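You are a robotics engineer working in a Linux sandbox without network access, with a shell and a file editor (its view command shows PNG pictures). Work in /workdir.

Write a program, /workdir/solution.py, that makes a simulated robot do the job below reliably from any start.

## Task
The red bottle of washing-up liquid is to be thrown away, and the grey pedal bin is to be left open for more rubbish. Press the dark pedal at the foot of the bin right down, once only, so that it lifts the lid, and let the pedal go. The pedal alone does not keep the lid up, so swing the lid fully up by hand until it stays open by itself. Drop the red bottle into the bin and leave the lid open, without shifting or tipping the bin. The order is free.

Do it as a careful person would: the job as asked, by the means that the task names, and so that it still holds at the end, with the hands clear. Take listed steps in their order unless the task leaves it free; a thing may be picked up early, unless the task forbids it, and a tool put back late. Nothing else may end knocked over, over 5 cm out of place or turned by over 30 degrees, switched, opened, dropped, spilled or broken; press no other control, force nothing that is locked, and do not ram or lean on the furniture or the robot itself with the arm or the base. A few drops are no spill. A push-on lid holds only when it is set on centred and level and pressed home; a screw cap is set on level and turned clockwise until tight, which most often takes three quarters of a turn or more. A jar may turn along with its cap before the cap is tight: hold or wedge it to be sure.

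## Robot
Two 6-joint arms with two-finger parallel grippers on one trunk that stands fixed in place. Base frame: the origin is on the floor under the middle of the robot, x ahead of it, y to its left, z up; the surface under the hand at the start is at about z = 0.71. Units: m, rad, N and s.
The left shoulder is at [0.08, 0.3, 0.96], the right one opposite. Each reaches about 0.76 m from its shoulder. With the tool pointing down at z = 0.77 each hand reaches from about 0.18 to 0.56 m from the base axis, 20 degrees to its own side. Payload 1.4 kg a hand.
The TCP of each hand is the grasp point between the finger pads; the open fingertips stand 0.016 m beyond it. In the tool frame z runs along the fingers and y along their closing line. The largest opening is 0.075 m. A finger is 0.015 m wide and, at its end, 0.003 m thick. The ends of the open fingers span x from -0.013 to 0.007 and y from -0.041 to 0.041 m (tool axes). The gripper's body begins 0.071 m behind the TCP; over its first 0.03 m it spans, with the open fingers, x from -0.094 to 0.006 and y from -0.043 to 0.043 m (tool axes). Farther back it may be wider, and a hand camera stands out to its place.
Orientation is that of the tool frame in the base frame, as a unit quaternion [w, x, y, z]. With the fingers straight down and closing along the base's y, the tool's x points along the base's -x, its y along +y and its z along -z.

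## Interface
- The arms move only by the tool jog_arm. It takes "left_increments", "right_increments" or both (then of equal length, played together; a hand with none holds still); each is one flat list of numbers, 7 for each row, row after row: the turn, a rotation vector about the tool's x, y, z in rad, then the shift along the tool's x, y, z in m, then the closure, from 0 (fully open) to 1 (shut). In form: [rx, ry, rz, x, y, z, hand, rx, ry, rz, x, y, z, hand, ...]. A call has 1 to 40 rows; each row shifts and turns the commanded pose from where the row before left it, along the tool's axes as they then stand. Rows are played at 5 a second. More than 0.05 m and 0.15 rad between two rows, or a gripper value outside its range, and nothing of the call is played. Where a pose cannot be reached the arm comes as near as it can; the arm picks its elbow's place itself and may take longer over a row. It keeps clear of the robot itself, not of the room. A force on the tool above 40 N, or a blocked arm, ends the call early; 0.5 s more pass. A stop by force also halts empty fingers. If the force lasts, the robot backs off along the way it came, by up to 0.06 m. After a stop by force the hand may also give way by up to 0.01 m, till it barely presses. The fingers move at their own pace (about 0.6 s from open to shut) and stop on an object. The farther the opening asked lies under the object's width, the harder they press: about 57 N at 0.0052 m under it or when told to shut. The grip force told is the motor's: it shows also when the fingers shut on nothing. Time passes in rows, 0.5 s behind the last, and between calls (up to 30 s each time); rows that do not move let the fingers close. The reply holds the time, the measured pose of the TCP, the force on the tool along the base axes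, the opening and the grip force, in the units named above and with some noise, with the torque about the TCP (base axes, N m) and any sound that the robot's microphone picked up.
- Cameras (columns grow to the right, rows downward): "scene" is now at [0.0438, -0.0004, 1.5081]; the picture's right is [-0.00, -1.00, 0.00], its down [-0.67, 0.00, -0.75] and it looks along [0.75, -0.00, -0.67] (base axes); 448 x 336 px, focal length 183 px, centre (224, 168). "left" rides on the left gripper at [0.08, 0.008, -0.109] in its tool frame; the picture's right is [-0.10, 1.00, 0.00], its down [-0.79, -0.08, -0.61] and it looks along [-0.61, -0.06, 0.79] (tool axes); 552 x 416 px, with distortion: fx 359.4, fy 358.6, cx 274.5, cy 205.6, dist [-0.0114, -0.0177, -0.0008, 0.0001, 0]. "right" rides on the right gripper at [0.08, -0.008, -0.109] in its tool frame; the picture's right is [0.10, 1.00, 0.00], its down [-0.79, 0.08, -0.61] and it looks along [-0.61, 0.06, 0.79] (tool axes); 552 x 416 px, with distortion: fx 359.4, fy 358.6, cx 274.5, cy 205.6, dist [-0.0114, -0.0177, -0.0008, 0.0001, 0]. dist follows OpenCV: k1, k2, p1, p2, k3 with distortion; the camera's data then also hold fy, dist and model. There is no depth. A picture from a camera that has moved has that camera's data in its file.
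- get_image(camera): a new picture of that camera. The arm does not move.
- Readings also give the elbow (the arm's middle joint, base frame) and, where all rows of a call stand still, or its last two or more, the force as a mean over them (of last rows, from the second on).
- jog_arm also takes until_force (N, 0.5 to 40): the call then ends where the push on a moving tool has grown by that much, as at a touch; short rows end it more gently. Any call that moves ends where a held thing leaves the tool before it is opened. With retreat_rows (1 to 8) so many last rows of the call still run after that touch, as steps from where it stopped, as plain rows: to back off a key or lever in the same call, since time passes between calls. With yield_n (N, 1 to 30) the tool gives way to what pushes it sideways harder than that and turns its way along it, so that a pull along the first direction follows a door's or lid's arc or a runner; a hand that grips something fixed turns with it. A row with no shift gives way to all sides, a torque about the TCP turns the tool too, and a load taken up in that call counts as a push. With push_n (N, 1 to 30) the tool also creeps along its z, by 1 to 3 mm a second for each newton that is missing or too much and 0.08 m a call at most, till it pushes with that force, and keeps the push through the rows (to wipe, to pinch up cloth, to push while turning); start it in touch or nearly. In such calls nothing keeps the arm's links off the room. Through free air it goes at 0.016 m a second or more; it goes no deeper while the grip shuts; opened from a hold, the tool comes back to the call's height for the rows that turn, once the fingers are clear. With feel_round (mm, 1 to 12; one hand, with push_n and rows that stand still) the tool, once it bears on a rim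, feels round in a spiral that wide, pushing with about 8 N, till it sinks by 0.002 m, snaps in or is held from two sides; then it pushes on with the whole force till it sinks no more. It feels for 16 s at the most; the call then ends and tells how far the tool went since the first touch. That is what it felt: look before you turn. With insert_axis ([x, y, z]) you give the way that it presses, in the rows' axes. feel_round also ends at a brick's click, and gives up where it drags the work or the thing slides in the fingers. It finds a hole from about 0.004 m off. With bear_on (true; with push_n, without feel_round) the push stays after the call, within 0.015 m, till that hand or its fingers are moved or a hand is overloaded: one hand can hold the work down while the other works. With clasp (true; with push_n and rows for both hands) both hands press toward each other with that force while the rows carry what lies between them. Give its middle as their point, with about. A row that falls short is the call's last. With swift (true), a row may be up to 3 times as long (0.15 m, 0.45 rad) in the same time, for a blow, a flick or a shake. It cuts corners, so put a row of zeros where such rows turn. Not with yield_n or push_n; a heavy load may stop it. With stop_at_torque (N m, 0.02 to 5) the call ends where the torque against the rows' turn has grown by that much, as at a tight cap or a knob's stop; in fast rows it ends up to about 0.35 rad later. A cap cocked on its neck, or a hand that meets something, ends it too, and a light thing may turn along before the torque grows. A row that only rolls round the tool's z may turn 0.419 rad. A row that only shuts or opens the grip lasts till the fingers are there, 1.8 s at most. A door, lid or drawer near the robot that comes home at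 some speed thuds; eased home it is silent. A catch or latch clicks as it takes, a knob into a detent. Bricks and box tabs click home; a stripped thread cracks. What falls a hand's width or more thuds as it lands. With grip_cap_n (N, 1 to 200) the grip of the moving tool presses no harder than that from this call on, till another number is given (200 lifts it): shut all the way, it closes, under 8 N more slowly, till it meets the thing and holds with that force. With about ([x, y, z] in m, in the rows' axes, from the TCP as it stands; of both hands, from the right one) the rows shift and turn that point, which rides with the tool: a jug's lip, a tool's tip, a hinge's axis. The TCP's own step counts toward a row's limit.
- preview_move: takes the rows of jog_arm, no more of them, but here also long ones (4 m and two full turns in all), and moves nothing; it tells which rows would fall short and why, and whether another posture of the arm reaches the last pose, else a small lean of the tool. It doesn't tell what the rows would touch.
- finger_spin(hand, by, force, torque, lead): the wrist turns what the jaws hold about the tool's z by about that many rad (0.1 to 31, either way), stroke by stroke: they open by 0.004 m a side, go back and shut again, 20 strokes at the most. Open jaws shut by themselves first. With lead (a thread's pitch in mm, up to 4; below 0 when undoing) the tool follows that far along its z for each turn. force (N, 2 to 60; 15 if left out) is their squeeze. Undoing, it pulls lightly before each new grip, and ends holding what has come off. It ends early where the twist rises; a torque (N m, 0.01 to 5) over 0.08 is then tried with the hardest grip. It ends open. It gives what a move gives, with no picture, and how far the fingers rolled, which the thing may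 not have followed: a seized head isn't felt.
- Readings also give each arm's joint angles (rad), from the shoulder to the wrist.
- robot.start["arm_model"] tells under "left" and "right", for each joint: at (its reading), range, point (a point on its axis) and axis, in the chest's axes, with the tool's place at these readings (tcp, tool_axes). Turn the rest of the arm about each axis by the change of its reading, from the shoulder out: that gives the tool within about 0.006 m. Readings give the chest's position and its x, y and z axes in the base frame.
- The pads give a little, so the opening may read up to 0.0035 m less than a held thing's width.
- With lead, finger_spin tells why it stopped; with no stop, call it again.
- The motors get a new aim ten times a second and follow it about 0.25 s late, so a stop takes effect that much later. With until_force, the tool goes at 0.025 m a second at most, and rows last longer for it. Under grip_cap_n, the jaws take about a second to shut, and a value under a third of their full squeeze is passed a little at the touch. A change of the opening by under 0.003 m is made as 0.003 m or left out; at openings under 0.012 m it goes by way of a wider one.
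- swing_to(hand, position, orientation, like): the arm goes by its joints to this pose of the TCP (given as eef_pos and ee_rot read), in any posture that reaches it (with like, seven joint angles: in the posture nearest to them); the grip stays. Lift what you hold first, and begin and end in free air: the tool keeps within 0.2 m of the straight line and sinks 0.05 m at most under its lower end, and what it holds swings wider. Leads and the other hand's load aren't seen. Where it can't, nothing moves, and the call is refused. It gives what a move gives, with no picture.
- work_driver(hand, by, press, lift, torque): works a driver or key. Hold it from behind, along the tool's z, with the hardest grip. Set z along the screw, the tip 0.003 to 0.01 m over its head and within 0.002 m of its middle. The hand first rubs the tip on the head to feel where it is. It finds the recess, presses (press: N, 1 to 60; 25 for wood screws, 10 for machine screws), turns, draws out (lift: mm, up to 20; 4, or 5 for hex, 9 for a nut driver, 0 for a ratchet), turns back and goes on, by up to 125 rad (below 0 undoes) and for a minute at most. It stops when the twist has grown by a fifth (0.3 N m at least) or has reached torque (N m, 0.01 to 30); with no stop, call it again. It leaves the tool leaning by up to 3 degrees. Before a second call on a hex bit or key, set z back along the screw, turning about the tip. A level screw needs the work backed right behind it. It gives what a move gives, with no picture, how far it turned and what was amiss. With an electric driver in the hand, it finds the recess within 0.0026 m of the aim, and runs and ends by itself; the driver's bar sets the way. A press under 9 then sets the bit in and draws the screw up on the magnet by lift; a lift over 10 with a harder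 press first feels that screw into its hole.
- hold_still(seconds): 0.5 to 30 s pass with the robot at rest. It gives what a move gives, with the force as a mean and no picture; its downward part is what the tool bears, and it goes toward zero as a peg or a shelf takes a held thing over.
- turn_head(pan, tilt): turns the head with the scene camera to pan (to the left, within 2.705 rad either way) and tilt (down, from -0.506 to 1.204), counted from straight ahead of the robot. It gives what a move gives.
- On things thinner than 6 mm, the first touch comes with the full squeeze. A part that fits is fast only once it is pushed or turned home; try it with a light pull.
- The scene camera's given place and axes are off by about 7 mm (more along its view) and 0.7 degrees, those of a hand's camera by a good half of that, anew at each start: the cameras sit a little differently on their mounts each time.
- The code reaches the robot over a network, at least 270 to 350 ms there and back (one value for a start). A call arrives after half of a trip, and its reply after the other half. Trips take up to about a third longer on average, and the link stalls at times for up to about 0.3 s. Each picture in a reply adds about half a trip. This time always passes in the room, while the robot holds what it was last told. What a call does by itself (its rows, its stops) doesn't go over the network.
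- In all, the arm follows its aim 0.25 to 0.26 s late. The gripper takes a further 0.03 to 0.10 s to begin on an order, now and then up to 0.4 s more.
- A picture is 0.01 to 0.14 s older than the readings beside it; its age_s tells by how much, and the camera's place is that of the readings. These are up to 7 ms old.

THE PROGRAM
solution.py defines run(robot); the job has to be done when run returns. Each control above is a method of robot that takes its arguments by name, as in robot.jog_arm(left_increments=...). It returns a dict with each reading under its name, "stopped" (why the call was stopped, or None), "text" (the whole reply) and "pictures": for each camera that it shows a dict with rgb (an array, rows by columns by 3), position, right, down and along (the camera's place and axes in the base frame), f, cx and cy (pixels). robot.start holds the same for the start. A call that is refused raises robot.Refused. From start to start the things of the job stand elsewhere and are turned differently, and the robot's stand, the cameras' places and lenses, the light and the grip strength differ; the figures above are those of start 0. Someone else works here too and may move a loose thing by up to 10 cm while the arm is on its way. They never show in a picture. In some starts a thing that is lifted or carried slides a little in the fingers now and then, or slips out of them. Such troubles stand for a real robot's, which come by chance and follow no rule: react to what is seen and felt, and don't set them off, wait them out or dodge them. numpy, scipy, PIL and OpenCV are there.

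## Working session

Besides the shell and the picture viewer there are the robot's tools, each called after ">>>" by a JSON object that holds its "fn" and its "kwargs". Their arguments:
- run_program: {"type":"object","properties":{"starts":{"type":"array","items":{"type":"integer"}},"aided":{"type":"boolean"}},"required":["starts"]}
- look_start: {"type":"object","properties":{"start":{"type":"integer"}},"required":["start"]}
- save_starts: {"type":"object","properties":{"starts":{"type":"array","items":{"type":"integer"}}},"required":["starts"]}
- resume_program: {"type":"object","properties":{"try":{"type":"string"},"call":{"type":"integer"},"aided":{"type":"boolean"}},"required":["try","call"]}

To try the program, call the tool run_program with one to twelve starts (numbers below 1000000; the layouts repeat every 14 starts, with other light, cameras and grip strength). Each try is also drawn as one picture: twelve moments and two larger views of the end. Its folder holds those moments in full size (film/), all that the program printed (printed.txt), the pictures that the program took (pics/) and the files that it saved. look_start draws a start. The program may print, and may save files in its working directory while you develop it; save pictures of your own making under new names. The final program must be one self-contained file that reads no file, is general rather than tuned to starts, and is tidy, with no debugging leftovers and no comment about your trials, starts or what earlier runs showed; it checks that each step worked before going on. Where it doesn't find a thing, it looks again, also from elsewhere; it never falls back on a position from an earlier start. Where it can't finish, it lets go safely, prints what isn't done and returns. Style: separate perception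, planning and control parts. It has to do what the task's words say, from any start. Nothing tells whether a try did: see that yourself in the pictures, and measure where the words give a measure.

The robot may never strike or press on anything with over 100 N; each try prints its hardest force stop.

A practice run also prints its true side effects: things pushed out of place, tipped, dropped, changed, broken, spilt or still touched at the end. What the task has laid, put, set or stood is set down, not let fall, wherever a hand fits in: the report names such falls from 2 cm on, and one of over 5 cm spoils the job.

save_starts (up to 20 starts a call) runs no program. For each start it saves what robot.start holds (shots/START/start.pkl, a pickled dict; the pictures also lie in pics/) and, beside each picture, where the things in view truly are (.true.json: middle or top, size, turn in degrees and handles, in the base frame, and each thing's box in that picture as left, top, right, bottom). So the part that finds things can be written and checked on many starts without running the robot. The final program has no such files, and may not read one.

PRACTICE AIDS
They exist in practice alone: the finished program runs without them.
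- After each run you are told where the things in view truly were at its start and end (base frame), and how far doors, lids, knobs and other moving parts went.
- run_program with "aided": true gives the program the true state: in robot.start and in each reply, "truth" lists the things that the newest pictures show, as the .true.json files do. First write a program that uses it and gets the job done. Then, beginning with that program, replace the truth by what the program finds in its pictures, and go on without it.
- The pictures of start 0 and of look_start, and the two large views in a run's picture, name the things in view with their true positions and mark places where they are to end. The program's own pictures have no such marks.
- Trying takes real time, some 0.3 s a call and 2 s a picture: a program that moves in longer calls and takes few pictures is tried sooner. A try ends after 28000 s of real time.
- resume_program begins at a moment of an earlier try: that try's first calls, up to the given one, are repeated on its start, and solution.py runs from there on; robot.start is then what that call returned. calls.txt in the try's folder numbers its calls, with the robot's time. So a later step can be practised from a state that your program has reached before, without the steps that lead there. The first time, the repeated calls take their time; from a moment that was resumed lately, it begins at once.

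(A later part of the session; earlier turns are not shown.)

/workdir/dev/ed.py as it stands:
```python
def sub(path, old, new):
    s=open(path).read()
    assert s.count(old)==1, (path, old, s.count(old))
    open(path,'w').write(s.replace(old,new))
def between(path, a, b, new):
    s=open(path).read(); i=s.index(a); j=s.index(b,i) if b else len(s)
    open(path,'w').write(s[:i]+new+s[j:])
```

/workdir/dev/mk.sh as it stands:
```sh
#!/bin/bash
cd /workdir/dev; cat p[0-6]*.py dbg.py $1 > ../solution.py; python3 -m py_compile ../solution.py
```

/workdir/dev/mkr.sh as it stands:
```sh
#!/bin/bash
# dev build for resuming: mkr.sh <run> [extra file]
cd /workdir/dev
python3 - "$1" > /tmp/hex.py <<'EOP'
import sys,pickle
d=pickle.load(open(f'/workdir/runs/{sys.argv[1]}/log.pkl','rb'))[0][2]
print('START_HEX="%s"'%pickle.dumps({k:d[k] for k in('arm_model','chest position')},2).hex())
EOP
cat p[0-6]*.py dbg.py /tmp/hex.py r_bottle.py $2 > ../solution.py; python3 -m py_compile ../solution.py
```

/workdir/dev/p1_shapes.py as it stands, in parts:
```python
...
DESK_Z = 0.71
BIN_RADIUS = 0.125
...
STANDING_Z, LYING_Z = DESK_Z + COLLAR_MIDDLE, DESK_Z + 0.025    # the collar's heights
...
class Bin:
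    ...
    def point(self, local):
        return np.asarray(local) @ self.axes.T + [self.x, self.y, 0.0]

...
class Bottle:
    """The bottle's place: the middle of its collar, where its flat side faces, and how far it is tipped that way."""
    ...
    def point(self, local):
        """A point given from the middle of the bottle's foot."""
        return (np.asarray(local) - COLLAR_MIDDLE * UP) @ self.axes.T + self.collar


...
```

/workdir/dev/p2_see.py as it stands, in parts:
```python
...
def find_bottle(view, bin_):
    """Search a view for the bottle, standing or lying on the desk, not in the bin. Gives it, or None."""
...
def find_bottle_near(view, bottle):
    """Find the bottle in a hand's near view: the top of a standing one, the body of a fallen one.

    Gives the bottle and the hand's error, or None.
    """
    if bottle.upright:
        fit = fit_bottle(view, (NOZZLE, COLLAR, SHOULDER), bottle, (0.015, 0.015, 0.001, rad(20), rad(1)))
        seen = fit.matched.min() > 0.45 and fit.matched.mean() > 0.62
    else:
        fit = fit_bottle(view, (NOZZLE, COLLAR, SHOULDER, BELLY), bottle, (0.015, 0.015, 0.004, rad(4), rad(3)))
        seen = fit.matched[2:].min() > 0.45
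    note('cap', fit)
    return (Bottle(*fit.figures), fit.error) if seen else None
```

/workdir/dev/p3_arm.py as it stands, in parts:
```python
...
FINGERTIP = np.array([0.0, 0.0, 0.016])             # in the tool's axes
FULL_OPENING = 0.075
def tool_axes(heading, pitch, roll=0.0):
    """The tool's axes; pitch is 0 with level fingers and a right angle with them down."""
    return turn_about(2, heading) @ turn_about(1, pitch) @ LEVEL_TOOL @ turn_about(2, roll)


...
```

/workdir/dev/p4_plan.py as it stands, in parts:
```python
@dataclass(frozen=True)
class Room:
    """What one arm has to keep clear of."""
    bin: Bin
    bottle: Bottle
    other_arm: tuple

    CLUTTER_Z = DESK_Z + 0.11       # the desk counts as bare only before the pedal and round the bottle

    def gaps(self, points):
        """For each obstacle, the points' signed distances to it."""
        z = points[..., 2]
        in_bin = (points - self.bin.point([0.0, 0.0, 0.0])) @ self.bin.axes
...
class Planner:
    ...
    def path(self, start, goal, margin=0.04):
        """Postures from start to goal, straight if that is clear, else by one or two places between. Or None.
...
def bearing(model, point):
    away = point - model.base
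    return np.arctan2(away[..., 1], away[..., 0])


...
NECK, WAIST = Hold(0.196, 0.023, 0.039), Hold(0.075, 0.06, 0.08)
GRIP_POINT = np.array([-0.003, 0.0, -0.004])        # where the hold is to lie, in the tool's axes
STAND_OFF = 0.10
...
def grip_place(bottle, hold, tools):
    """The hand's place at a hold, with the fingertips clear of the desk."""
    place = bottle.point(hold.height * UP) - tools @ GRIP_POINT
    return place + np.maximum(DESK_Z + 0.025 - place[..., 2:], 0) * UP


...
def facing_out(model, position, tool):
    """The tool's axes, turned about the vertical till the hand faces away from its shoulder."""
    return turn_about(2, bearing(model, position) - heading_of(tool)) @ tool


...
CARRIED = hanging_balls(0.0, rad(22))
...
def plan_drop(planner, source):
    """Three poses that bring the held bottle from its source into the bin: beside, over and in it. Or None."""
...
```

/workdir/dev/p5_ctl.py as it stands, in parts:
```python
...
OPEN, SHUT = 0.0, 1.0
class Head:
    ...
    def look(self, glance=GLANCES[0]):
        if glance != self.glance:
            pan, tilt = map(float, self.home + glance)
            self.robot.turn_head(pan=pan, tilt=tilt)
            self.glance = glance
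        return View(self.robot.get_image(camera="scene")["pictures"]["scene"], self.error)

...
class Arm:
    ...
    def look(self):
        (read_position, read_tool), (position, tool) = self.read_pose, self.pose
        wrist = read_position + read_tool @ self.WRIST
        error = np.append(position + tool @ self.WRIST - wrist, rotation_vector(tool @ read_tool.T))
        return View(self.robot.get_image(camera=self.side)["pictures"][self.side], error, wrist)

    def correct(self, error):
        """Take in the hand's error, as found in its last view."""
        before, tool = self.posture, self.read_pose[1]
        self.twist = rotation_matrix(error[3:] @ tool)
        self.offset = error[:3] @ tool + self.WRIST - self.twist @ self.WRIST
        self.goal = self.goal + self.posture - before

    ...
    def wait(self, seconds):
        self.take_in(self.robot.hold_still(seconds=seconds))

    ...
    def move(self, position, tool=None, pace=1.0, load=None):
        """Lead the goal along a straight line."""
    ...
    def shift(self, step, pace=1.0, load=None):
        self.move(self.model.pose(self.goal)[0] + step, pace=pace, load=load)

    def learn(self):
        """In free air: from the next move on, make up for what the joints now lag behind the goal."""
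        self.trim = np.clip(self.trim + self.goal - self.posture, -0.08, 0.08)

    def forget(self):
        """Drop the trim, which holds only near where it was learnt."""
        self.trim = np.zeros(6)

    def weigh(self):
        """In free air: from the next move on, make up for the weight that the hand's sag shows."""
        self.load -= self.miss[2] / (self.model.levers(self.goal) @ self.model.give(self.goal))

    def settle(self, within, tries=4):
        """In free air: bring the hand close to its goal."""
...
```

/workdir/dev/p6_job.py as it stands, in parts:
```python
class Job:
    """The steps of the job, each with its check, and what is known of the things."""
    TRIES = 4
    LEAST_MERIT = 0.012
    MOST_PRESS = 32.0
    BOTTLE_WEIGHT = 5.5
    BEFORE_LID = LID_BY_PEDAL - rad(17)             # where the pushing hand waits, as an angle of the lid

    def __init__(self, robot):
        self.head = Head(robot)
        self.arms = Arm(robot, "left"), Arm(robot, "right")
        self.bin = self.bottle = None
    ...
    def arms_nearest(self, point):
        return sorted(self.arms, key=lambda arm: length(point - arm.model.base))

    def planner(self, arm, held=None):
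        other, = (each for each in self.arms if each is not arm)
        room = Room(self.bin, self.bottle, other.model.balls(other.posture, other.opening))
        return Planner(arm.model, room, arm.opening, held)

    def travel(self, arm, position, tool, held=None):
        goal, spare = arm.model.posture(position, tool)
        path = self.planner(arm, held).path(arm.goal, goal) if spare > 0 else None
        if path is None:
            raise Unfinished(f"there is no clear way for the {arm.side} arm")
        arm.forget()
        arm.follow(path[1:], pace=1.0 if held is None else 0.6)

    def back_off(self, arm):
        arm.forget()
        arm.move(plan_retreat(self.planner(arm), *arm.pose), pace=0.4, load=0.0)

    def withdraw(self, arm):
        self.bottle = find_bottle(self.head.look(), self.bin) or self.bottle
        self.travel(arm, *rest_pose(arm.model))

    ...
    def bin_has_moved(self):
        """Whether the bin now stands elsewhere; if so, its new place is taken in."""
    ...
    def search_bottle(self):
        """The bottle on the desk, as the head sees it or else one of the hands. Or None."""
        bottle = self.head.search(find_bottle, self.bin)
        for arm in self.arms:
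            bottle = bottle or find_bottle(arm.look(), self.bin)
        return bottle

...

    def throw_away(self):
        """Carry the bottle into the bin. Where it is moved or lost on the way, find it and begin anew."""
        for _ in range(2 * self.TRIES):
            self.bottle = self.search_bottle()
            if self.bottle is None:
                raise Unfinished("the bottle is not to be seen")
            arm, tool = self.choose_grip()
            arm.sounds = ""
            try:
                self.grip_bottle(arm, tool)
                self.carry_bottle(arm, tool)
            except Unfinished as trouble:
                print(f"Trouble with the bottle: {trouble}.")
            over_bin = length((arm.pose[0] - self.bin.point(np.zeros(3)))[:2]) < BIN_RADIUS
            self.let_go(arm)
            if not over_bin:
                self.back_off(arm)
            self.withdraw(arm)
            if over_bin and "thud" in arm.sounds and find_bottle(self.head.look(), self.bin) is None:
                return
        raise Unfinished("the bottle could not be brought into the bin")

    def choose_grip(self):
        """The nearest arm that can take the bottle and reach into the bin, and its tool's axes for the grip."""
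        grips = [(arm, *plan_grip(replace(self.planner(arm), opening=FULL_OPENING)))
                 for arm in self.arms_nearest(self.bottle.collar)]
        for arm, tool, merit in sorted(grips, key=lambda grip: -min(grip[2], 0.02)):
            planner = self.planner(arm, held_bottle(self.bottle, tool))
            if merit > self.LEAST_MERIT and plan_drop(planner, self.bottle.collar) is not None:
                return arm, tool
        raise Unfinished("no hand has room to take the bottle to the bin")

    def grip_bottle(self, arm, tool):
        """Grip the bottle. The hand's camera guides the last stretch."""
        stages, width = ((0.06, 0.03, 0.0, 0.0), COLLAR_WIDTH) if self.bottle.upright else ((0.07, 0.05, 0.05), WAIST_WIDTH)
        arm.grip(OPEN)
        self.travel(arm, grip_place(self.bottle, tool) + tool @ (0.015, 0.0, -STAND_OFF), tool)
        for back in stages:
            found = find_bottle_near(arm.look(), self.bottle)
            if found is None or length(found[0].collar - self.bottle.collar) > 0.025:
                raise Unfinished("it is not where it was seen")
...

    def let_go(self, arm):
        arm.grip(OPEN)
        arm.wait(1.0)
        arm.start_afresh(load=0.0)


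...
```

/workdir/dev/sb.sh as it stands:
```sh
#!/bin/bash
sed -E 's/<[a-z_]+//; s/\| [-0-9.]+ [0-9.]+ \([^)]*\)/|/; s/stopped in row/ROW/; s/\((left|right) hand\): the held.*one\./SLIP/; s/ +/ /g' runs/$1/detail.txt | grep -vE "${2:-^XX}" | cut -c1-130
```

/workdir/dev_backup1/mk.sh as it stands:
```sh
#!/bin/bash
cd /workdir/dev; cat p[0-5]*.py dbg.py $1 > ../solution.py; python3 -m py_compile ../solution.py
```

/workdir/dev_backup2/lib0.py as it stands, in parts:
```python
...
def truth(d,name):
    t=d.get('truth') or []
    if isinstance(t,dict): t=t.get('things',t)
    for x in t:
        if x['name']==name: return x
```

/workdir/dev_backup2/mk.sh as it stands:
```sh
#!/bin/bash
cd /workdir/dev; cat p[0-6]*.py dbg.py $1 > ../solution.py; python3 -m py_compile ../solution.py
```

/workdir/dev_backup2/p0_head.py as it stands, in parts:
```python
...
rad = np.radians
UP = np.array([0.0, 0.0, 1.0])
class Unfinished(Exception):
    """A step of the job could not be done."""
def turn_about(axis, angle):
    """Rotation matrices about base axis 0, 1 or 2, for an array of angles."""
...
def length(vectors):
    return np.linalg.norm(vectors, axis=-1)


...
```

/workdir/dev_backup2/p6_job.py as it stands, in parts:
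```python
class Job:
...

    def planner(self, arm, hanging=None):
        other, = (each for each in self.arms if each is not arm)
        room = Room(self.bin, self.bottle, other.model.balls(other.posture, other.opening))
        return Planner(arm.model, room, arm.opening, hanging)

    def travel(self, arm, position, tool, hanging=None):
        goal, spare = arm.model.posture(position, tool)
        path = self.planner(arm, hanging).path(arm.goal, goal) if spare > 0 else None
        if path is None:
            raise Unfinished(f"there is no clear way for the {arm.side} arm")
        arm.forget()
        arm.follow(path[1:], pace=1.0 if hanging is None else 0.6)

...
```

```bash
cd /workdir; python3 - <<'EOF'
import sys; sys.path.insert(0,'dev')
from ed import *
sub('dev/p2_see.py','seen = fit.matched[2:].min() > 0.45','seen = fit.matched[2] > 0.45 and fit.matched[[1, 3]].max() > 0.45')
sub('dev/p2_see.py','the top of a standing one, the body of a fallen one.','the top of a standing one, the whole of a fallen one.')
P='dev/p4_plan.py'
between(P,'@dataclass(frozen=True)\nclass Hold','GRIP_POINT =','''@dataclass(frozen=True)
class Hold:
    """A place to grip the bottle."""
    height: float       # from its foot
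    widths: tuple       # the least and the most that the shut fingers may read there
    stages: tuple       # how far short of it the hand stops after each of its looks


# The body is too wide to drop out of the open fingers, so the waist serves only to drag a fallen bottle.
NECK = Hold(0.196, (0.023, 0.039), (0.06, 0.03, 0.0, 0.0))
WAIST = Hold(0.075, (0.06, 0.08), (0.07, 0.05, 0.0))
''')
P='dev/p6_job.py'
sub(P,'def planner(self, arm, held=None):','def planner(self, arm, hanging=None):')
sub(P,'arm.opening, held)','arm.opening, hanging)')
sub(P,'tool, held=None):','tool, hanging=None):')
sub(P,'self.planner(arm, held).path','self.planner(arm, hanging).path')
sub(P,'if held is None','if hanging is None')
between(P,'    def throw_away','    def let_go','''    def throw_away(self):
        """Carry the bottle into the bin. Where it is moved or lost on the way, find it and begin anew."""
        for _ in range(self.BOTTLE_TRIES):
            self.bottle = self.search_bottle()
            if self.bottle is None:
                raise Unfinished("the bottle is not to be seen")
            arm, grip = self.choose_grip()
            arm.sounds = ""
            try:
                self.grip_bottle(arm, grip)
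                if grip.hold is NECK:
                    self.carry_bottle(arm, grip)
                else:
                    arm.shift(grip.step, pace=0.25)
            except Unfinished as trouble:
                print(f"Trouble with the bottle: {trouble}.")
            over_bin = length((arm.pose[0] - self.bin.point(np.zeros(3)))[:2]) < BIN_RADIUS
            self.let_go(arm)
            if not over_bin:
                self.back_off(arm)
            self.withdraw(arm)
            if over_bin and "thud" in arm.sounds and find_bottle(self.head.look(), self.bin) is None:
                return
        raise Unfinished("the bottle could not be brought into the bin")

    def choose_grip(self):
        """The nearest arm that can take the bottle to the bin, and its grip. Or one that can drag it nearer."""
        planners = {arm: replace(self.planner(arm), opening=FULL_OPENING) for arm in self.arms_nearest(self.bottle.collar)
                    if plan_drop(self.planner(arm), self.bottle.collar)}
        plans = [(plan_lift, self.LEAST_MERIT)] + [(plan_drag, self.LEAST_MERIT / 2)] * (not self.bottle.upright)
        for plan, least_merit in plans:
            for arm, planner in planners.items():
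                grip = plan(planner)
                if grip.merit > least_merit:
                    return arm, grip
        raise Unfinished("no hand has room to take the bottle to the bin")

    def grip_bottle(self, arm, grip):
        """Shut the fingers on the bottle. The hand's camera guides the last stretch."""
        seen, hold, tool = self.bottle, grip.hold, grip.tool
        arm.grip(OPEN)
        self.travel(arm, grip_place(seen, hold, tool) + tool @ (0.015, 0.0, -STAND_OFF), tool)
        for back in hold.stages:
            found = find_bottle_near(arm.look(), seen)
            if found is None or length(found[0].collar - seen.collar) > 0.025:
                raise Unfinished("it is not where it was seen")
            self.bottle, error = found
            arm.correct(error)
            arm.learn()
            arm.move(grip_place(self.bottle, hold, tool) - back * tool[:, 2], tool, pace=0.4)
        arm.settle(0.004)
        arm.grip(SHUT)
        if not hold.widths[0] < arm.opening < hold.widths[1]:
            raise Unfinished("the fingers did not shut on it where they should")

    def carry_bottle(self, arm, grip):
        """Take the gripped bottle into the bin. If that fails while the hand still holds it, set it down again."""
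        bottle, place = self.bottle, arm.model.pose(arm.goal)[0]
        try:
            self.lift_bottle(arm, grip)
            self.bottle = None
            self.bring_into_bin(arm, place)
        except Unfinished:
            if arm.holding:
                self.bottle = None
                self.travel(arm, place + grip.step, grip.tool, CARRIED)
                arm.settle(0.006)
                arm.move(np.append(place[:2], DESK_Z + NECK.height), pace=0.2)
                arm.shift(np.zeros(3), pace=0.2, load=0.0)
                self.bottle = Bottle(*place[:2], STANDING_Z, bottle.yaw, 0.0)
            raise

    def lift_bottle(self, arm, grip):
        """Take up the bottle's weight and lift it, in short steps that show how far the arm sags."""
        arm.shift(np.zeros(3), pace=0.3, load=-self.BOTTLE_WEIGHT * (1.0 if self.bottle.upright else 0.5))
        steps = round(grip.step[2] / 0.025)
        for _ in range(steps):
            arm.shift(grip.step / steps, pace=0.3)
            self.check_holding(arm)
            arm.weigh()
        if not self.bottle.upright:
            position = arm.model.pose(arm.goal)[0]
            arm.forget()
            arm.move(position, facing_out(arm.model, position, grip.tool), pace=0.5)

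    def check_holding(self, arm):
        if not arm.holding:
            raise Unfinished("it slipped out of the fingers")

    def bring_into_bin(self, arm, source):
        for _ in range(self.TRIES):
            poses = plan_drop(self.planner(arm), source)
            if poses is None:
                raise Unfinished(f"the {arm.side} arm does not reach over the bin")
            beside, over, inside = poses
            self.travel(arm, *beside, CARRIED)
            if not self.bin_has_moved():
                break
        else:
            raise Unfinished("the bin does not stay in its place")
        for pose in (over, inside):
            arm.settle(0.006)
            self.check_holding(arm)
            arm.move(*pose, pace=0.45)
        arm.settle(0.006)

''')
sub(P,'    TRIES = 4\n','    TRIES, BOTTLE_TRIES = 4, 10\n')
EOF
dev/mkr.sh 013_start49
```

```text
(no output)
```

>>> {"fn": "resume_program", "kwargs": {"try": "013_start49", "call": 117, "aided": true}}

```text
start 49: the program ran to its end; ended at 359 s after 59 calls; force stops 0; side effects: none; picture: runs/015_start49/film.png
truly, at the start (base frame, m): pedal middle [0.4, -0.1, 0.749], turned to -0.0 degrees (shut 0.0, open 6.0); pedal bin lid middle [0.549, -0.1, 1.073], turned to -0.0 degrees (shut 0.0, open 94.0); washing-up liquid middle [0.513, 0.164, 0.822], turned -24.0 degrees; pedal bin middle [0.55, -0.1, 0.882], turned -90.0 degrees; black tin lid middle [0.558, -0.385, 0.727], turned -90.0 degrees; black polish tin middle [0.558, -0.385, 0.719], turned -90.0 degrees; nail brush middle [0.56, -0.495, 0.727], turned -102.0 degrees; right desk drawer middle [0.411, -0.49, 0.615], slid to 0.0 (shut 0.0, open 0.26); sticker middle [0.712, -0.23, 0.71], turned -80.0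 degrees; sponge middle [0.558, -0.615, 0.726]; left desk drawer middle [0.411, 0.01, 0.615], slid to 0.0 (shut 0.0, open 0.26); right trainer middle [0.762, 0.139, 0.758], turned -29.0 degrees; yellow toothbrush middle [0.757, -0.114, 0.718], turned 20.0 degrees
truly, at the end (base frame, m): pedal middle [0.4, -0.1, 0.749], turned to -0.0 degrees (shut 0.0, open 6.0); pedal bin lid middle [0.698, -0.101, 1.184], turned to 94.0 degrees (shut 0.0, open 94.0); washing-up liquid middle [0.602, -0.115, 0.842], turned 58.0 degrees; pedal bin middle [0.55, -0.101, 0.882], turned -90.0 degrees; black tin lid middle [0.558, -0.385, 0.727], turned -90.0 degrees; black polish tin middle [0.558, -0.385, 0.719], turned -90.0 degrees; nail brush middle [0.56, -0.495, 0.727], turned -102.0 degrees; right desk drawer middle [0.411, -0.49, 0.615], slid to 0.0 (shut 0.0, open 0.26)
truly, parts that move: pedal turns from 0 (shut) to 6 (open) degrees: -0 at the start, -0 to -0 on the way, -0 at the end; pedal bin lid turns from 0 (shut) to 94 (open) degrees: -0 at the start, -0 to 94 on the way, 94 at the end; right desk drawer slides from 0 (shut) to 260 (open) mm: 0 at the start, 0 to 0 on the way, 0 at the end; left desk drawer slides from 0 (shut) to 260 (open) mm: 0 at the start, 0 to 0 on the way, 0 at the end
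done
```

```bash
cd /workdir; dev/sb.sh 015_start49 "let_go"
```

```text
 2 bin [ 0.554 -0.095 -0.266] 228 [0.5 0.9 0.76 0.85 0.88 0.9 ] [ 0. 0. 1.7 -0.4 -0. 0. ]
 3 bottle [ 0.573 0.074 0.735 318.568 97.247] 37 [0.34 0.43 0.68 0.79] [ 0. 0. 1.7 -0.4 -0. 0. ]
4 grip_bottle l 244.4 288,323,990 miss 0,0,0 off 0,0,0 L0.0 F -2,-2,-2 w 75 | ('510,130,735', 90) 
5 travel l 247.5 451,182,845 miss 2,-2,-2 off 0,0,0 L0.0 F -3,2,1 w 75 | ('510,130,735', 90) 
 6 cap [ 0.572 0.075 0.735 314.622 90.238] 110 [0.76 0.77 0.77 0.72] [ 0.4 -0.3 2.3 3.7 1.7 1.6]
7 grip_bottle l 251.6 474,174,806 miss -3,1,-2 off -5,13,0 L0.0 F -5,3,1 w 75 | ('510,130,735', 90) 
 8 cap [ 0.568 0.086 0.735 315.261 92.113] 100 [0.36 0.81 0.78 0.65] [ 2. -3.7 2.7 5.8 2.1 2.4]
9 grip_bottle l 255.5 470,179,781 miss 0,4,4 off -4,17,-2 L0.0 F -3,0,1 w 75 | ('510,130,735', 90) 
 10 cap [ 0.572 0.091 0.735 315.746 93.007] 101 [0. 0.92 0.75 0.6 ] [ 2.1 -8.6 5.1 7.5 1.5 2.6]
11 grip_bottle l 259.8 478,180,742 miss 2,1,-5 off -2,18,0 L0.0 F 2,-2,1 w 75 | ('510,130,735', 90) 
12 grip_bottle l 261.0 476,179,737 miss 4,2,0 off -2,18,0 L0.0 F -7,0,3 w 75 | ('509,129,735', 90) 
13 grip_bottle l 262.3 476,180,736 miss 3,1,0 off -2,18,0 L0.0 F -6,0,3 w 75 | ('509,129,735', 90) 
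14 grip_bottle l 264.1 476,179,736 miss 3,2,0 off -2,18,0 L0.0 F -6,0,4 w 72 | ('510,130,735', 90) 
15 throw_away l 268.3 437,262,737 miss -13,7,0 off -2,18,-1 L0.0 F 5,-3,2 w 72 | ('471,210,735', 90) 
18 back_off l 275.3 415,277,885 miss 6,0,9 off -2,18,0 L0.0 F 0,0,-3 w 75 | ('457,216,735', 90) 
 19 bottle [ 0.521 0.158 0.736 316.508 94.414] 44 [0.79 0.39 0.76 0.74] [ 0. 0. 1.6 -0.4 -0. 0. ]
20 travel l 279.8 272,331,981 miss -2,-1,-1 off -13,13,0 L0.0 F 3,-1,1 w 75 | ('457,216,735', 90) 
 21 bottle [ 0.52 0.158 0.737 315.679 93.287] 43 [0.59 0.57 0.68 0.8 ] [-0. 0. 1.6 -0.4 -0. 0. ]
22 grip_bottle l 282.6 271,331,981 miss -1,-1,-1 off -13,13,0 L0.0 F 2,1,0 w 75 | ('457,216,735', 90) 
23 travel l 286.0 480,199,826 miss 5,-8,2 off -1,18,-1 L0.0 F -8,1,2 w 75 | ('457,216,735', 90) 
 24 cap [ 0.52 0.17 0.738 313.75 92.687] 70 [0.91 0.67 0.82 0. ] [ 1.6 -11.7 4. 6.7 1.5 3. ]
25 grip_bottle l 289.9 501,185,793 miss 2,2,0 off -1,13,-3 L0.0 F -4,2,1 w 75 | ('457,216,735', 90) 
 26 cap [ 0.516 0.165 0.738 314.377 92.572] 77 [0.91 0.61 0.83 0. ] [ 2.3 -13.8 1.7 6. 2.1 3.5]
27 grip_bottle l 293.6 508,176,764 miss -3,0,0 off -1,8,-5 L0.0 F -2,1,2 w 75 | ('457,216,735', 90) 
 28 cap [ 0.522 0.166 0.737 314.435 92.407] 83 [0.93 0.63 0.74 0. ] [ 1.5 -16.3 2.1 7.7 0.2 3.9]
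29 grip_bottle l 297.5 515,174,735 miss 2,-2,0 off 4,12,-4 L0.0 F -6,2,2 w 75 | ('457,216,735', 90) 
 30 cap [ 0.512 0.151 0.737 315.712 92.803] 89 [0. 0.8 0.65 0. ] [ 3.8 -14.5 3.5 4.4 3.9 3.8]
31 grip_bottle l 301.5 509,156,731 miss -3,1,4 off -5,2,-3 L0.0 F 5,-1,2 w 75 | ('457,216,735', 90) 
32 grip_bottle l 302.7 507,156,731 miss 0,1,4 off -5,2,-3 L0.0 F 6,0,-2 w 75 | ('457,216,735', 90) 
33 grip_bottle l 304.2 505,156,731 miss 2,1,4 off -5,2,-3 L0.0 F 5,-1,0 w 32 | ('457,216,735', 90) 
34 lift_bottle l 305.5 505,156,731 miss 1,1,4 off -5,2,-3 L-2.8 F 1,-1,-2 w 32 | ('457,216,735', 90) 
35 lift_bottle l 307.1 501,158,753 miss 0,1,7 off -5,2,-3 L-2.8 F 4,-1,-5 w 32 | ('453,217,748', 83) 
36 lift_bottle l 309.0 498,158,784 miss -4,3,1 off -5,2,-3 L-4.9 F 2,0,-4 w 31 | ('452,217,766', 72) 
37 lift_bottle l 310.6 493,159,809 miss -4,3,1 off -5,2,-3 L-5.2 F 6,-1,-5 w 30 | ('449,215,781', 63) 
38 lift_bottle l 312.4 486,162,834 miss -3,2,1 off -5,2,-3 L-5.4 F 2,0,-5 w 29 | ('445,214,795', 53) 
39 lift_bottle l 314.1 483,161,856 miss -6,5,4 off -5,2,-3 L-5.8 F 1,1,-6 w 28 | ('445,208,806', 43) 
40 lift_bottle l 315.9 478,161,882 miss -6,7,3 off -5,2,-3 L-7.2 F 1,0,-8 w 28 | ('443,204,827', 38) 
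41 lift_bottle l 317.6 474,160,912 miss -8,9,-2 off -5,2,-3 L-8.2 F 1,1,-8 w 28 | ('440,203,856', 36) 
42 lift_bottle l 319.3 467,163,935 miss -7,8,0 off -5,2,-3 L-7.7 F 0,0,-8 w 28 | ('433,205,880', 36) 
43 lift_bottle l 320.9 461,165,959 miss -7,8,1 off -5,2,-3 L-7.7 F 1,-2,-7 w 28 | ('427,206,903', 36) 
44 lift_bottle l 322.6 456,166,985 miss -7,9,0 off -5,2,-3 L-8.0 F 1,0,-8 w 28 | ('422,208,929', 36) 
45 lift_bottle l 325.9 458,172,987 miss -9,3,-2 off -6,0,-3 L-8.2 F 6,-2,-3 w 28 | ('412,196,931', 36) 
46 travel l 333.6 511,153,1333 miss -2,8,-21 off 2,-3,-6 L-8.2 F 0,0,-6 w 28 | ('534,155,1235', 20) 
 47 bin [ 0.554 -0.095 -0.195] 215 [0.9 0.76 0.84 0.79 0.61] [ 0. 0. 1.4 -0.4 -0. 0. ]
48 bring_into_bin l 336.5 509,163,1322 miss 0,-2,-10 off 2,-3,-6 L-8.2 F 7,-4,2 w 28 | ('528,163,1223', 17) 
49 bring_into_bin l 337.7 510,162,1310 miss -1,0,2 off 2,-3,-6 L-8.2 F 1,-2,-6 w 28 | ('526,164,1211', 16) 
50 bring_into_bin l 342.6 531,-67,1317 miss 0,-9,-5 off 0,-3,-6 L-8.2 F -12,7,-16 w 28 | ('547,-68,1217', 16) 
51 bring_into_bin l 343.9 531,-77,1310 miss 0,1,2 off 0,-3,-6 L-8.2 F -5,5,-10 w 28 | ('547,-78,1210', 15) 
52 bring_into_bin l 346.9 545,-87,1203 miss 2,-1,-11 off 0,-2,-6 L-8.2 F -4,3,-7 w 28 | ('547,-77,1104', 4) 
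53 bring_into_bin l 348.2 546,-88,1192 miss 0,0,0 off -1,-2,-6 L-8.2 F 2,-2,0 w 28 | ('547,-76,1093', 4) 
 bottle None
57 travel l 357.8 278,326,979 miss -8,4,1 off -6,-2,-3 L0.0 F 0,-2,0 w 74 | ('602,-115,842', 30) 
 bottle None
 59 lid [ 0.554 -0.095 -0.291 94.586] 214 [0.91 0.77 0.82 0.79 0.62] [-0. 0.1 1.8 -0.4 -0. 0. ]
```

```bash
cd /workdir; cat > dev/r_topple.py <<'EOF'

# dev only: knock the bottle over before throwing it away
plain_throw=Job.throw_away
def topple_first(job):
    job.bottle=b=job.search_bottle(); arm,grip=job.choose_grip()
    rng=np.random.default_rng(int(abs(b.x)*1e7))
    while True:
        a=b.yaw+np.pi*rng.integers(2)+rad(30)*rng.normal(); d=turn_about(2,a)[:,0]
        if (b.collar+0.14*d)[1]<0.32 and (b.collar+0.14*d)[0]>0.29: break
    print('topple',round(np.degrees(a))%360)
    arm.grip(OPEN); job.travel(arm,grip_place(b,NECK,grip.tool)+grip.tool@(0.015,0,-0.1),grip.tool)
    f=find_bottle_near(arm.look(),b)
    if f: b=f[0]; arm.correct(f[1])
    arm.grip(SHUT)
    tool=tool_axes(bearing(arm.model,b.collar),rad(45)); tip=tool@FINGERTIP
    job.travel(arm,b.collar-0.04*d+0.07*UP-tip,tool)
    arm.move(b.collar-0.04*d-tip-0.004*UP,pace=0.3); arm.settle(0.004)
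    arm.move(b.collar+0.06*d-tip-0.008*UP,pace=0.3); arm.shift(0.08*UP); arm.wait(2.0)
    job.withdraw(arm)
    w=truth(job.head.robot.get_image(camera='scene'),'washing-up liquid'); print('lies',w and (w['centre'],w['yaw'],w['tilt']))
    plain_throw(job)
Job.throw_away=topple_first
EOF
dev/mk.sh r_topple.py
```

```text
(no output)
```

>>> {"fn": "run_program", "kwargs": {"starts": [56,57,58,60,61,63,65,68], "aided": true}}

```text
start 56: the program ran to its end; ended at 319 s after 148 calls; force stops 0; side effects: none; picture: runs/016_start56/film.png
truly, at the start (base frame, m): pedal middle [0.4, -0.1, 0.749], turned to -0.0 degrees (shut 0.0, open 6.0); pedal bin lid middle [0.549, -0.1, 1.073], turned to -0.0 degrees (shut 0.0, open 94.0); washing-up liquid middle [0.522, 0.168, 0.822], turned 20.0 degrees; pedal bin middle [0.55, -0.1, 0.882], turned -90.0 degrees; black tin lid middle [0.558, -0.385, 0.727], turned -90.0 degrees; black polish tin middle [0.558, -0.385, 0.719], turned -90.0 degrees; nail brush middle [0.56, -0.495, 0.727], turned -102.0 degrees; right desk drawer middle [0.411, -0.49, 0.615], slid to 0.0 (shut 0.0, open 0.26); sticker middle [0.712, -0.23, 0.71], turned -80.0 degrees; sponge middle [0.558, -0.615, 0.726]; left desk drawer middle [0.411, 0.01, 0.615], slid to 0.0 (shut 0.0, open 0.26); right trainer middle [0.762, 0.139, 0.758], turned -29.0 degrees; yellow toothbrush middle [0.757, -0.114, 0.718], turned 20.0 degrees
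truly, at the end (base frame, m): pedal middle [0.4, -0.1, 0.749], turned to -0.0 degrees (shut 0.0, open 6.0); pedal bin lid middle [0.698, -0.1, 1.184], turned to 94.0 degrees (shut 0.0, open 94.0); washing-up liquid middle [0.534, -0.053, 0.847], turned 45.0 degrees; pedal bin middle [0.55, -0.1, 0.882], turned -90.0 degrees; black tin lid middle [0.558, -0.385, 0.727], turned -90.0 degrees; black polish tin middle [0.558, -0.385, 0.719], turned -90.0 degrees; nail brush middle [0.56, -0.495, 0.727], turned -102.0 degrees; right desk drawer middle [0.411, -0.49, 0.615], slid to 0.0 (shut 0.0, open 0.26)
truly, parts that move: pedal turns from 0 (shut) to 6 (open) degrees: -0 at the start, -0 to 6.5 on the way, -0 at the end; pedal bin lid turns from 0 (shut) to 94 (open) degrees: -0 at the start, -0 to 94 on the way, 94 at the end; right desk drawer slides from 0 (shut) to 260 (open) mm: 0 at the start, 0 to 0 on the way, 0 at the end; left desk drawer slides from 0 (shut) to 260 (open) mm: 0 at the start, 0 to 0 on the way, 0 at the end
topple 307
lies ([0.597, 0.103, 0.735], 51.0, 90)
Trouble with the bottle: it is not where it was seen.
The bottle is in the bin and the lid stands open.

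start 57: the program ran to its end; ended at 279 s after 140 calls; force stops 0; side effects: none; picture: runs/016_start57/film.png
truly, at the start (base frame, m): pedal middle [0.4, -0.1, 0.749], turned to -0.0 degrees (shut 0.0, open 6.0); pedal bin lid middle [0.549, -0.1, 1.073], turned to -0.0 degrees (shut 0.0, open 94.0); washing-up liquid middle [0.461, 0.228, 0.822], turned -97.0 degrees; pedal bin middle [0.55, -0.1, 0.882], turned -90.0 degrees; black tin lid middle [0.558, -0.385, 0.727], turned -90.0 degrees; black polish tin middle [0.558, -0.385, 0.719], turned -90.0 degrees; nail brush middle [0.56, -0.495, 0.727], turned -102.0 degrees; right desk drawer middle [0.411, -0.49, 0.615], slid to 0.0 (shut 0.0, open 0.26); sticker middle [0.712, -0.23, 0.71], turned -80.0 degrees; sponge middle [0.558, -0.615, 0.726]; left desk drawer middle [0.411, 0.01, 0.615], slid to 0.0 (shut 0.0, open 0.26); right trainer middle [0.762, 0.139, 0.758], turned -29.0 degrees; yellow toothbrush middle [0.757, -0.114, 0.718], turned 20.0 degrees
truly, at the end (base frame, m): pedal middle [0.399, -0.097, 0.749], turned to -0.0 degrees (shut 0.0, open 6.0); pedal bin lid middle [0.696, -0.098, 1.184], turned to 94.0 degrees (shut 0.0, open 94.0); washing-up liquid middle [0.55, -0.098, 0.76], turned -142.0 degrees; pedal bin middle [0.549, -0.097, 0.882], turned -90.0 degrees; black tin lid middle [0.558, -0.385, 0.727], turned -90.0 degrees; black polish tin middle [0.558, -0.385, 0.719], turned -90.0 degrees; nail brush middle [0.56, -0.495, 0.727], turned -102.0 degrees; right desk drawer middle [0.411, -0.49, 0.615], slid to 0.0 (shut 0.0, open 0.26)
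truly, parts that move: pedal turns from 0 (shut) to 6 (open) degrees: -0 at the start, -0 to 6.5 on the way, -0 at the end; pedal bin lid turns from 0 (shut) to 94 (open) degrees: -0 at the start, -0 to 94 on the way, 94 at the end; right desk drawer slides from 0 (shut) to 260 (open) mm: 0 at the start, 0 to 0 on the way, 0 at the end; left desk drawer slides from 0 (shut) to 260 (open) mm: 0 at the start, 0 to 0 on the way, 0 at the end
topple 177
lies ([0.333, 0.249, 0.735], -99.0, 90)
Trouble with the bottle: it is not where it was seen.
The bottle is in the bin and the lid stands open.

start 58: the program ran to its end; ended at 348 s after 156 calls; force stops 0; side effects: none; picture: runs/016_start58/film.png
truly, at the start (base frame, m): pedal middle [0.35, -0.15, 0.749], turned to -0.0 degrees (shut 0.0, open 6.0); pedal bin lid middle [0.499, -0.15, 1.073], turned to -0.0 degrees (shut 0.0, open 94.0); washing-up liquid middle [0.436, 0.067, 0.822], turned 112.0 degrees; pedal bin middle [0.5, -0.15, 0.882], turned -90.0 degrees; nail brush middle [0.51, -0.545, 0.727], turned -102.0 degrees; right desk drawer middle [0.361, -0.54, 0.615], slid to 0.0 (shut 0.0, open 0.26); left desk drawer middle [0.361, -0.04, 0.615], slid to 0.0 (shut 0.0, open 0.26); right trainer middle [0.712, 0.089, 0.758], turned -29.0 degrees; sponge middle [0.508, -0.665, 0.726]
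truly, at the end (base frame, m): pedal middle [0.35, -0.15, 0.749], turned to -0.0 degrees (shut 0.0, open 6.0); pedal bin lid middle [0.648, -0.15, 1.184], turned to 94.0 degrees (shut 0.0, open 94.0); washing-up liquid middle [0.55, 0.108, 0.779], turned 109.0 degrees; pedal bin middle [0.5, -0.15, 0.882], turned -90.0 degrees; black tin lid middle [0.508, -0.435, 0.727], turned -90.0 degrees; black polish tin middle [0.508, -0.435, 0.719], turned -90.0 degrees; nail brush middle [0.51, -0.545, 0.727], turned -102.0 degrees; right desk drawer middle [0.361, -0.54, 0.615], slid to 0.0 (shut 0.0, open 0.26)
truly, parts that move: pedal turns from 0 (shut) to 6 (open) degrees: -0 at the start, -0 to 6.5 on the way, -0 at the end; pedal bin lid turns from 0 (shut) to 94 (open) degrees: -0 at the start, -0 to 94 on the way, 94 at the end; right desk drawer slides from 0 (shut) to 260 (open) mm: 0 at the start, 0 to 0 on the way, 0 at the end; left desk drawer slides from 0 (shut) to 260 (open) mm: 0 at the start, 0 to 0 on the way, 0 at the end
topple 1
lies ([0.55, 0.108, 0.779], 109.0, 64)
Trouble with the bottle: it is not where it was seen.
Trouble with the bottle: it is not where it was seen.
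Trouble with the bottle: it is not where it was seen.
Trouble with the bottle: it is not where it was seen.
Trouble with the bottle: it is not where it was seen.
Trouble with the bottle: it is not where it was seen.
Trouble with the bottle: it is not where it was seen.
Trouble with the bottle: it is not where it was seen.
Trouble with the bottle: it is not where it was seen.
Trouble with the bottle: it is not where it was seen.
Not done: the bottle is not known to be in the bin. The reason: the bottle could not be brought into the bin.

start 60: the program ran to its end; ended at 502 s after 244 calls; force stops 0; side effects: none; picture: runs/016_start60/film.png
truly, at the start (base frame, m): pedal middle [0.4, -0.1, 0.749], turned to -0.0 degrees (shut 0.0, open 6.0); pedal bin lid middle [0.549, -0.1, 1.073], turned to -0.0 degrees (shut 0.0, open 94.0); washing-up liquid middle [0.466, 0.152, 0.822], turned -112.0 degrees; pedal bin middle [0.55, -0.1, 0.882], turned -90.0 degrees; black tin lid middle [0.558, -0.385, 0.727], turned -90.0 degrees; black polish tin middle [0.558, -0.385, 0.719], turned -90.0 degrees; nail brush middle [0.56, -0.495, 0.727], turned -102.0 degrees; right desk drawer middle [0.411, -0.49, 0.615], slid to 0.0 (shut 0.0, open 0.26); sticker middle [0.712, -0.23, 0.71], turned -80.0 degrees; sponge middle [0.558, -0.615, 0.726]; left desk drawer middle [0.411, 0.01, 0.615], slid to 0.0 (shut 0.0, open 0.26); right trainer middle [0.762, 0.139, 0.758], turned -29.0 degrees; yellow toothbrush middle [0.757, -0.114, 0.718], turned 20.0 degrees
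truly, at the end (base frame, m): pedal middle [0.4, -0.101, 0.749], turned to -0.0 degrees (shut 0.0, open 6.0); pedal bin lid middle [0.698, -0.101, 1.184], turned to 94.0 degrees (shut 0.0, open 94.0); washing-up liquid middle [0.593, 0.057, 0.749], turned -96.0 degrees; pedal bin middle [0.55, -0.101, 0.882], turned -90.0 degrees; black tin lid middle [0.558, -0.385, 0.727], turned -90.0 degrees; black polish tin middle [0.558, -0.385, 0.719], turned -90.0 degrees; nail brush middle [0.56, -0.495, 0.727], turned -102.0 degrees; right desk drawer middle [0.411, -0.49, 0.615], slid to 0.0 (shut 0.0, open 0.26)
truly, parts that move: pedal turns from 0 (shut) to 6 (open) degrees: -0 at the start, -0 to 6.5 on the way, -0 at the end; pedal bin lid turns from 0 (shut) to 94 (open) degrees: -0 at the start, -0 to 94 on the way, 94 at the end; right desk drawer slides from 0 (shut) to 260 (open) mm: 0 at the start, 0 to 0 on the way, 0 at the end; left desk drawer slides from 0 (shut) to 260 (open) mm: 0 at the start, 0 to 0 on the way, 0 at the end
topple 167
lies ([0.344, 0.199, 0.735], -110.0, 90)
Trouble with the bottle: the fingers did not shut on it where they should.
Trouble with the bottle: the fingers did not shut on it where they should.
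Trouble with the bottle: the fingers did not shut on it where they should.
Trouble with the bottle: the fingers did not shut on it where they should.
Trouble with the bottle: the fingers did not shut on it where they should.
Trouble with the bottle: the fingers did not shut on it where they should.
Trouble with the bottle: the fingers did not shut on it where they should.
Trouble with the bottle: the left arm was stopped: stopped in row 6 (left hand): the held thing left the tool; the commanded pose is now the measured one.
Not done: the bottle is not known to be in the bin. The reason: no hand has room to take the bottle to the bin.

start 61: the program ran to its end; ended at 339 s after 159 calls; force stops 0; side effects: none; picture: runs/016_start61/film.png
truly, at the start (base frame, m): pedal middle [0.4, -0.1, 0.749], turned to -0.0 degrees (shut 0.0, open 6.0); pedal bin lid middle [0.549, -0.1, 1.073], turned to -0.0 degrees (shut 0.0, open 94.0); washing-up liquid middle [0.516, 0.098, 0.822], turned 163.0 degrees; pedal bin middle [0.55, -0.1, 0.882], turned -90.0 degrees; black tin lid middle [0.558, -0.385, 0.727], turned -90.0 degrees; black polish tin middle [0.558, -0.385, 0.719], turned -90.0 degrees; nail brush middle [0.56, -0.495, 0.727], turned -102.0 degrees; right desk drawer middle [0.411, -0.49, 0.615], slid to 0.0 (shut 0.0, open 0.26); sticker middle [0.712, -0.23, 0.71], turned -80.0 degrees; sponge middle [0.558, -0.615, 0.726]; left desk drawer middle [0.411, 0.01, 0.615], slid to 0.0 (shut 0.0, open 0.26); right trainer middle [0.762, 0.139, 0.758], turned -29.0 degrees; yellow toothbrush middle [0.757, -0.114, 0.718], turned 20.0 degrees
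truly, at the end (base frame, m): pedal middle [0.4, -0.1, 0.749], turned to -0.0 degrees (shut 0.0, open 6.0); pedal bin lid middle [0.698, -0.1, 1.184], turned to 94.0 degrees (shut 0.0, open 94.0); washing-up liquid middle [0.608, -0.115, 0.844], turned 70.0 degrees; pedal bin middle [0.55, -0.1, 0.882], turned -90.0 degrees; black tin lid middle [0.558, -0.385, 0.727], turned -90.0 degrees; black polish tin middle [0.558, -0.385, 0.719], turned -90.0 degrees; nail brush middle [0.56, -0.495, 0.727], turned -102.0 degrees; right desk drawer middle [0.411, -0.49, 0.615], slid to 0.0 (shut 0.0, open 0.26)
truly, parts that move: pedal turns from 0 (shut) to 6 (open) degrees: -0 at the start, -0 to 6.5 on the way, -0 at the end; pedal bin lid turns from 0 (shut) to 94 (open) degrees: -0 at the start, -0 to 94 on the way, 94 at the end; right desk drawer slides from 0 (shut) to 260 (open) mm: 0 at the start, 0 to 0 on the way, 0 at the end; left desk drawer slides from 0 (shut) to 260 (open) mm: 0 at the start, 0 to 0 on the way, 0 at the end
topple 75
lies ([0.56, 0.226, 0.735], 157.0, 90)
Trouble with the bottle: the left arm was stopped: stopped in row 4 (left hand): the held thing left the tool; the commanded pose is now the measured one.
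Trouble with the bottle: it is not where it was seen.
The bottle is in the bin and the lid stands open.

start 63: the program ran to its end; ended at 216 s after 99 calls; force stops 0; side effects: none; picture: runs/016_start63/film.png
truly, at the start (base frame, m): pedal middle [0.4, -0.1, 0.749], turned to -0.0 degrees (shut 0.0, open 6.0); pedal bin lid middle [0.549, -0.1, 1.073], turned to -0.0 degrees (shut 0.0, open 94.0); washing-up liquid middle [0.513, 0.164, 0.822], turned -24.0 degrees; pedal bin middle [0.55, -0.1, 0.882], turned -90.0 degrees; black tin lid middle [0.558, -0.385, 0.727], turned -90.0 degrees; black polish tin middle [0.558, -0.385, 0.719], turned -90.0 degrees; nail brush middle [0.56, -0.495, 0.727], turned -102.0 degrees; right desk drawer middle [0.411, -0.49, 0.615], slid to 0.0 (shut 0.0, open 0.26); sticker middle [0.712, -0.23, 0.71], turned -80.0 degrees; sponge middle [0.558, -0.615, 0.726]; left desk drawer middle [0.411, 0.01, 0.615], slid to 0.0 (shut 0.0, open 0.26); right trainer middle [0.762, 0.139, 0.758], turned -29.0 degrees; yellow toothbrush middle [0.757, -0.114, 0.718], turned 20.0 degrees
truly, at the end (base frame, m): pedal middle [0.4, -0.1, 0.749], turned to -0.0 degrees (shut 0.0, open 6.0); pedal bin lid middle [0.698, -0.1, 1.184], turned to 94.0 degrees (shut 0.0, open 94.0); washing-up liquid middle [0.581, -0.138, 0.847], turned -109.0 degrees; pedal bin middle [0.55, -0.1, 0.882], turned -90.0 degrees; black tin lid middle [0.558, -0.385, 0.727], turned -90.0 degrees; black polish tin middle [0.558, -0.385, 0.719], turned -90.0 degrees; nail brush middle [0.56, -0.495, 0.727], turned -102.0 degrees; right desk drawer middle [0.411, -0.49, 0.615], slid to 0.0 (shut 0.0, open 0.26)
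truly, parts that move: pedal turns from 0 (shut) to 6 (open) degrees: -0 at the start, -0 to 6.5 on the way, -0 at the end; pedal bin lid turns from 0 (shut) to 94 (open) degrees: -0 at the start, -0 to 94 on the way, 94 at the end; right desk drawer slides from 0 (shut) to 260 (open) mm: 0 at the start, 0 to 0 on the way, 0 at the end; left desk drawer slides from 0 (shut) to 260 (open) mm: 0 at the start, 0 to 0 on the way, 0 at the end
topple 30
lies ([0.57, 0.282, 0.735], -26.0, 90)
The bottle is in the bin and the lid stands open.

start 65: the program ran to its end; ended at 270 s after 128 calls; force stops 0; side effects: none; picture: runs/016_start65/film.png
truly, at the start (base frame, m): pedal middle [0.4, -0.1, 0.749], turned to -0.0 degrees (shut 0.0, open 6.0); pedal bin lid middle [0.549, -0.1, 1.073], turned to -0.0 degrees (shut 0.0, open 94.0); washing-up liquid middle [0.436, 0.21, 0.822], turned 50.0 degrees; pedal bin middle [0.55, -0.1, 0.882], turned -90.0 degrees; black tin lid middle [0.558, -0.385, 0.727], turned -90.0 degrees; black polish tin middle [0.558, -0.385, 0.719], turned -90.0 degrees; nail brush middle [0.56, -0.495, 0.727], turned -102.0 degrees; right desk drawer middle [0.411, -0.49, 0.615], slid to 0.0 (shut 0.0, open 0.26); sticker middle [0.712, -0.23, 0.71], turned -80.0 degrees; sponge middle [0.558, -0.615, 0.726]; left desk drawer middle [0.411, 0.01, 0.615], slid to 0.0 (shut 0.0, open 0.26); right trainer middle [0.762, 0.139, 0.758], turned -29.0 degrees
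truly, at the end (base frame, m): pedal middle [0.402, -0.1, 0.749], turned to -0.0 degrees (shut 0.0, open 6.0); pedal bin lid middle [0.7, -0.101, 1.184], turned to 94.0 degrees (shut 0.0, open 94.0); washing-up liquid middle [0.557, -0.098, 0.759], turned -176.0 degrees; pedal bin middle [0.552, -0.1, 0.882], turned -90.0 degrees; black tin lid middle [0.558, -0.385, 0.727], turned -90.0 degrees; black polish tin middle [0.558, -0.385, 0.719], turned -90.0 degrees; nail brush middle [0.56, -0.495, 0.727], turned -102.0 degrees; right desk drawer middle [0.411, -0.49, 0.615], slid to 0.0 (shut 0.0, open 0.26)
truly, parts that move: pedal turns from 0 (shut) to 6 (open) degrees: -0 at the start, -0 to 6.5 on the way, -0 at the end; pedal bin lid turns from 0 (shut) to 94 (open) degrees: -0 at the start, -0 to 94 on the way, 94 at the end; right desk drawer slides from 0 (shut) to 260 (open) mm: 0 at the start, 0 to 0 on the way, 0 at the end; left desk drawer slides from 0 (shut) to 260 (open) mm: 0 at the start, 0 to 0 on the way, 0 at the end
topple 201
lies ([0.309, 0.286, 0.735], 75.0, 90)
The bottle is in the bin and the lid stands open.

start 68: the program ran to its end; ended at 287 s after 135 calls; force stops 0; side effects: none; picture: runs/016_start68/film.png
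truly, at the start (base frame, m): pedal middle [0.4, -0.1, 0.749], turned to -0.0 degrees (shut 0.0, open 6.0); pedal bin lid middle [0.549, -0.1, 1.073], turned to -0.0 degrees (shut 0.0, open 94.0); washing-up liquid middle [0.51, 0.231, 0.822], turned -159.0 degrees; pedal bin middle [0.55, -0.1, 0.882], turned -90.0 degrees; black tin lid middle [0.558, -0.385, 0.727], turned -90.0 degrees; black polish tin middle [0.558, -0.385, 0.719], turned -90.0 degrees; nail brush middle [0.56, -0.495, 0.727], turned -102.0 degrees; right desk drawer middle [0.411, -0.49, 0.615], slid to 0.0 (shut 0.0, open 0.26); sticker middle [0.712, -0.23, 0.71], turned -80.0 degrees; sponge middle [0.558, -0.615, 0.726]; left desk drawer middle [0.411, 0.01, 0.615], slid to 0.0 (shut 0.0, open 0.26); right trainer middle [0.762, 0.139, 0.758], turned -29.0 degrees; yellow toothbrush middle [0.757, -0.114, 0.718], turned 20.0 degrees
truly, at the end (base frame, m): pedal middle [0.4, -0.1, 0.749], turned to -0.0 degrees (shut 0.0, open 6.0); pedal bin lid middle [0.698, -0.1, 1.184], turned to 94.0 degrees (shut 0.0, open 94.0); washing-up liquid middle [0.477, -0.052, 0.847], turned -133.0 degrees; pedal bin middle [0.55, -0.1, 0.882], turned -90.0 degrees; black tin lid middle [0.558, -0.385, 0.727], turned -90.0 degrees; black polish tin middle [0.558, -0.385, 0.719], turned -90.0 degrees; nail brush middle [0.56, -0.495, 0.727], turned -102.0 degrees; right desk drawer middle [0.411, -0.49, 0.615], slid to 0.0 (shut 0.0, open 0.26)
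truly, parts that move: pedal turns from 0 (shut) to 6 (open) degrees: -0 at the start, -0 to 6.5 on the way, -0 at the end; pedal bin lid turns from 0 (shut) to 94 (open) degrees: -0 at the start, -0 to 94 on the way, 94 at the end; right desk drawer slides from 0 (shut) to 260 (open) mm: 0 at the start, 0 to 0 on the way, 0 at the end; left desk drawer slides from 0 (shut) to 260 (open) mm: 0 at the start, 0 to 0 on the way, 0 at the end
topple 322
lies ([0.562, 0.11, 0.735], -128.0, 90)
Not done: the bottle is not known to be in the bin. The reason: the left arm was stopped: stopped in row 27 (left hand): the arm was blocked; the commanded pose is now the measured one.
```

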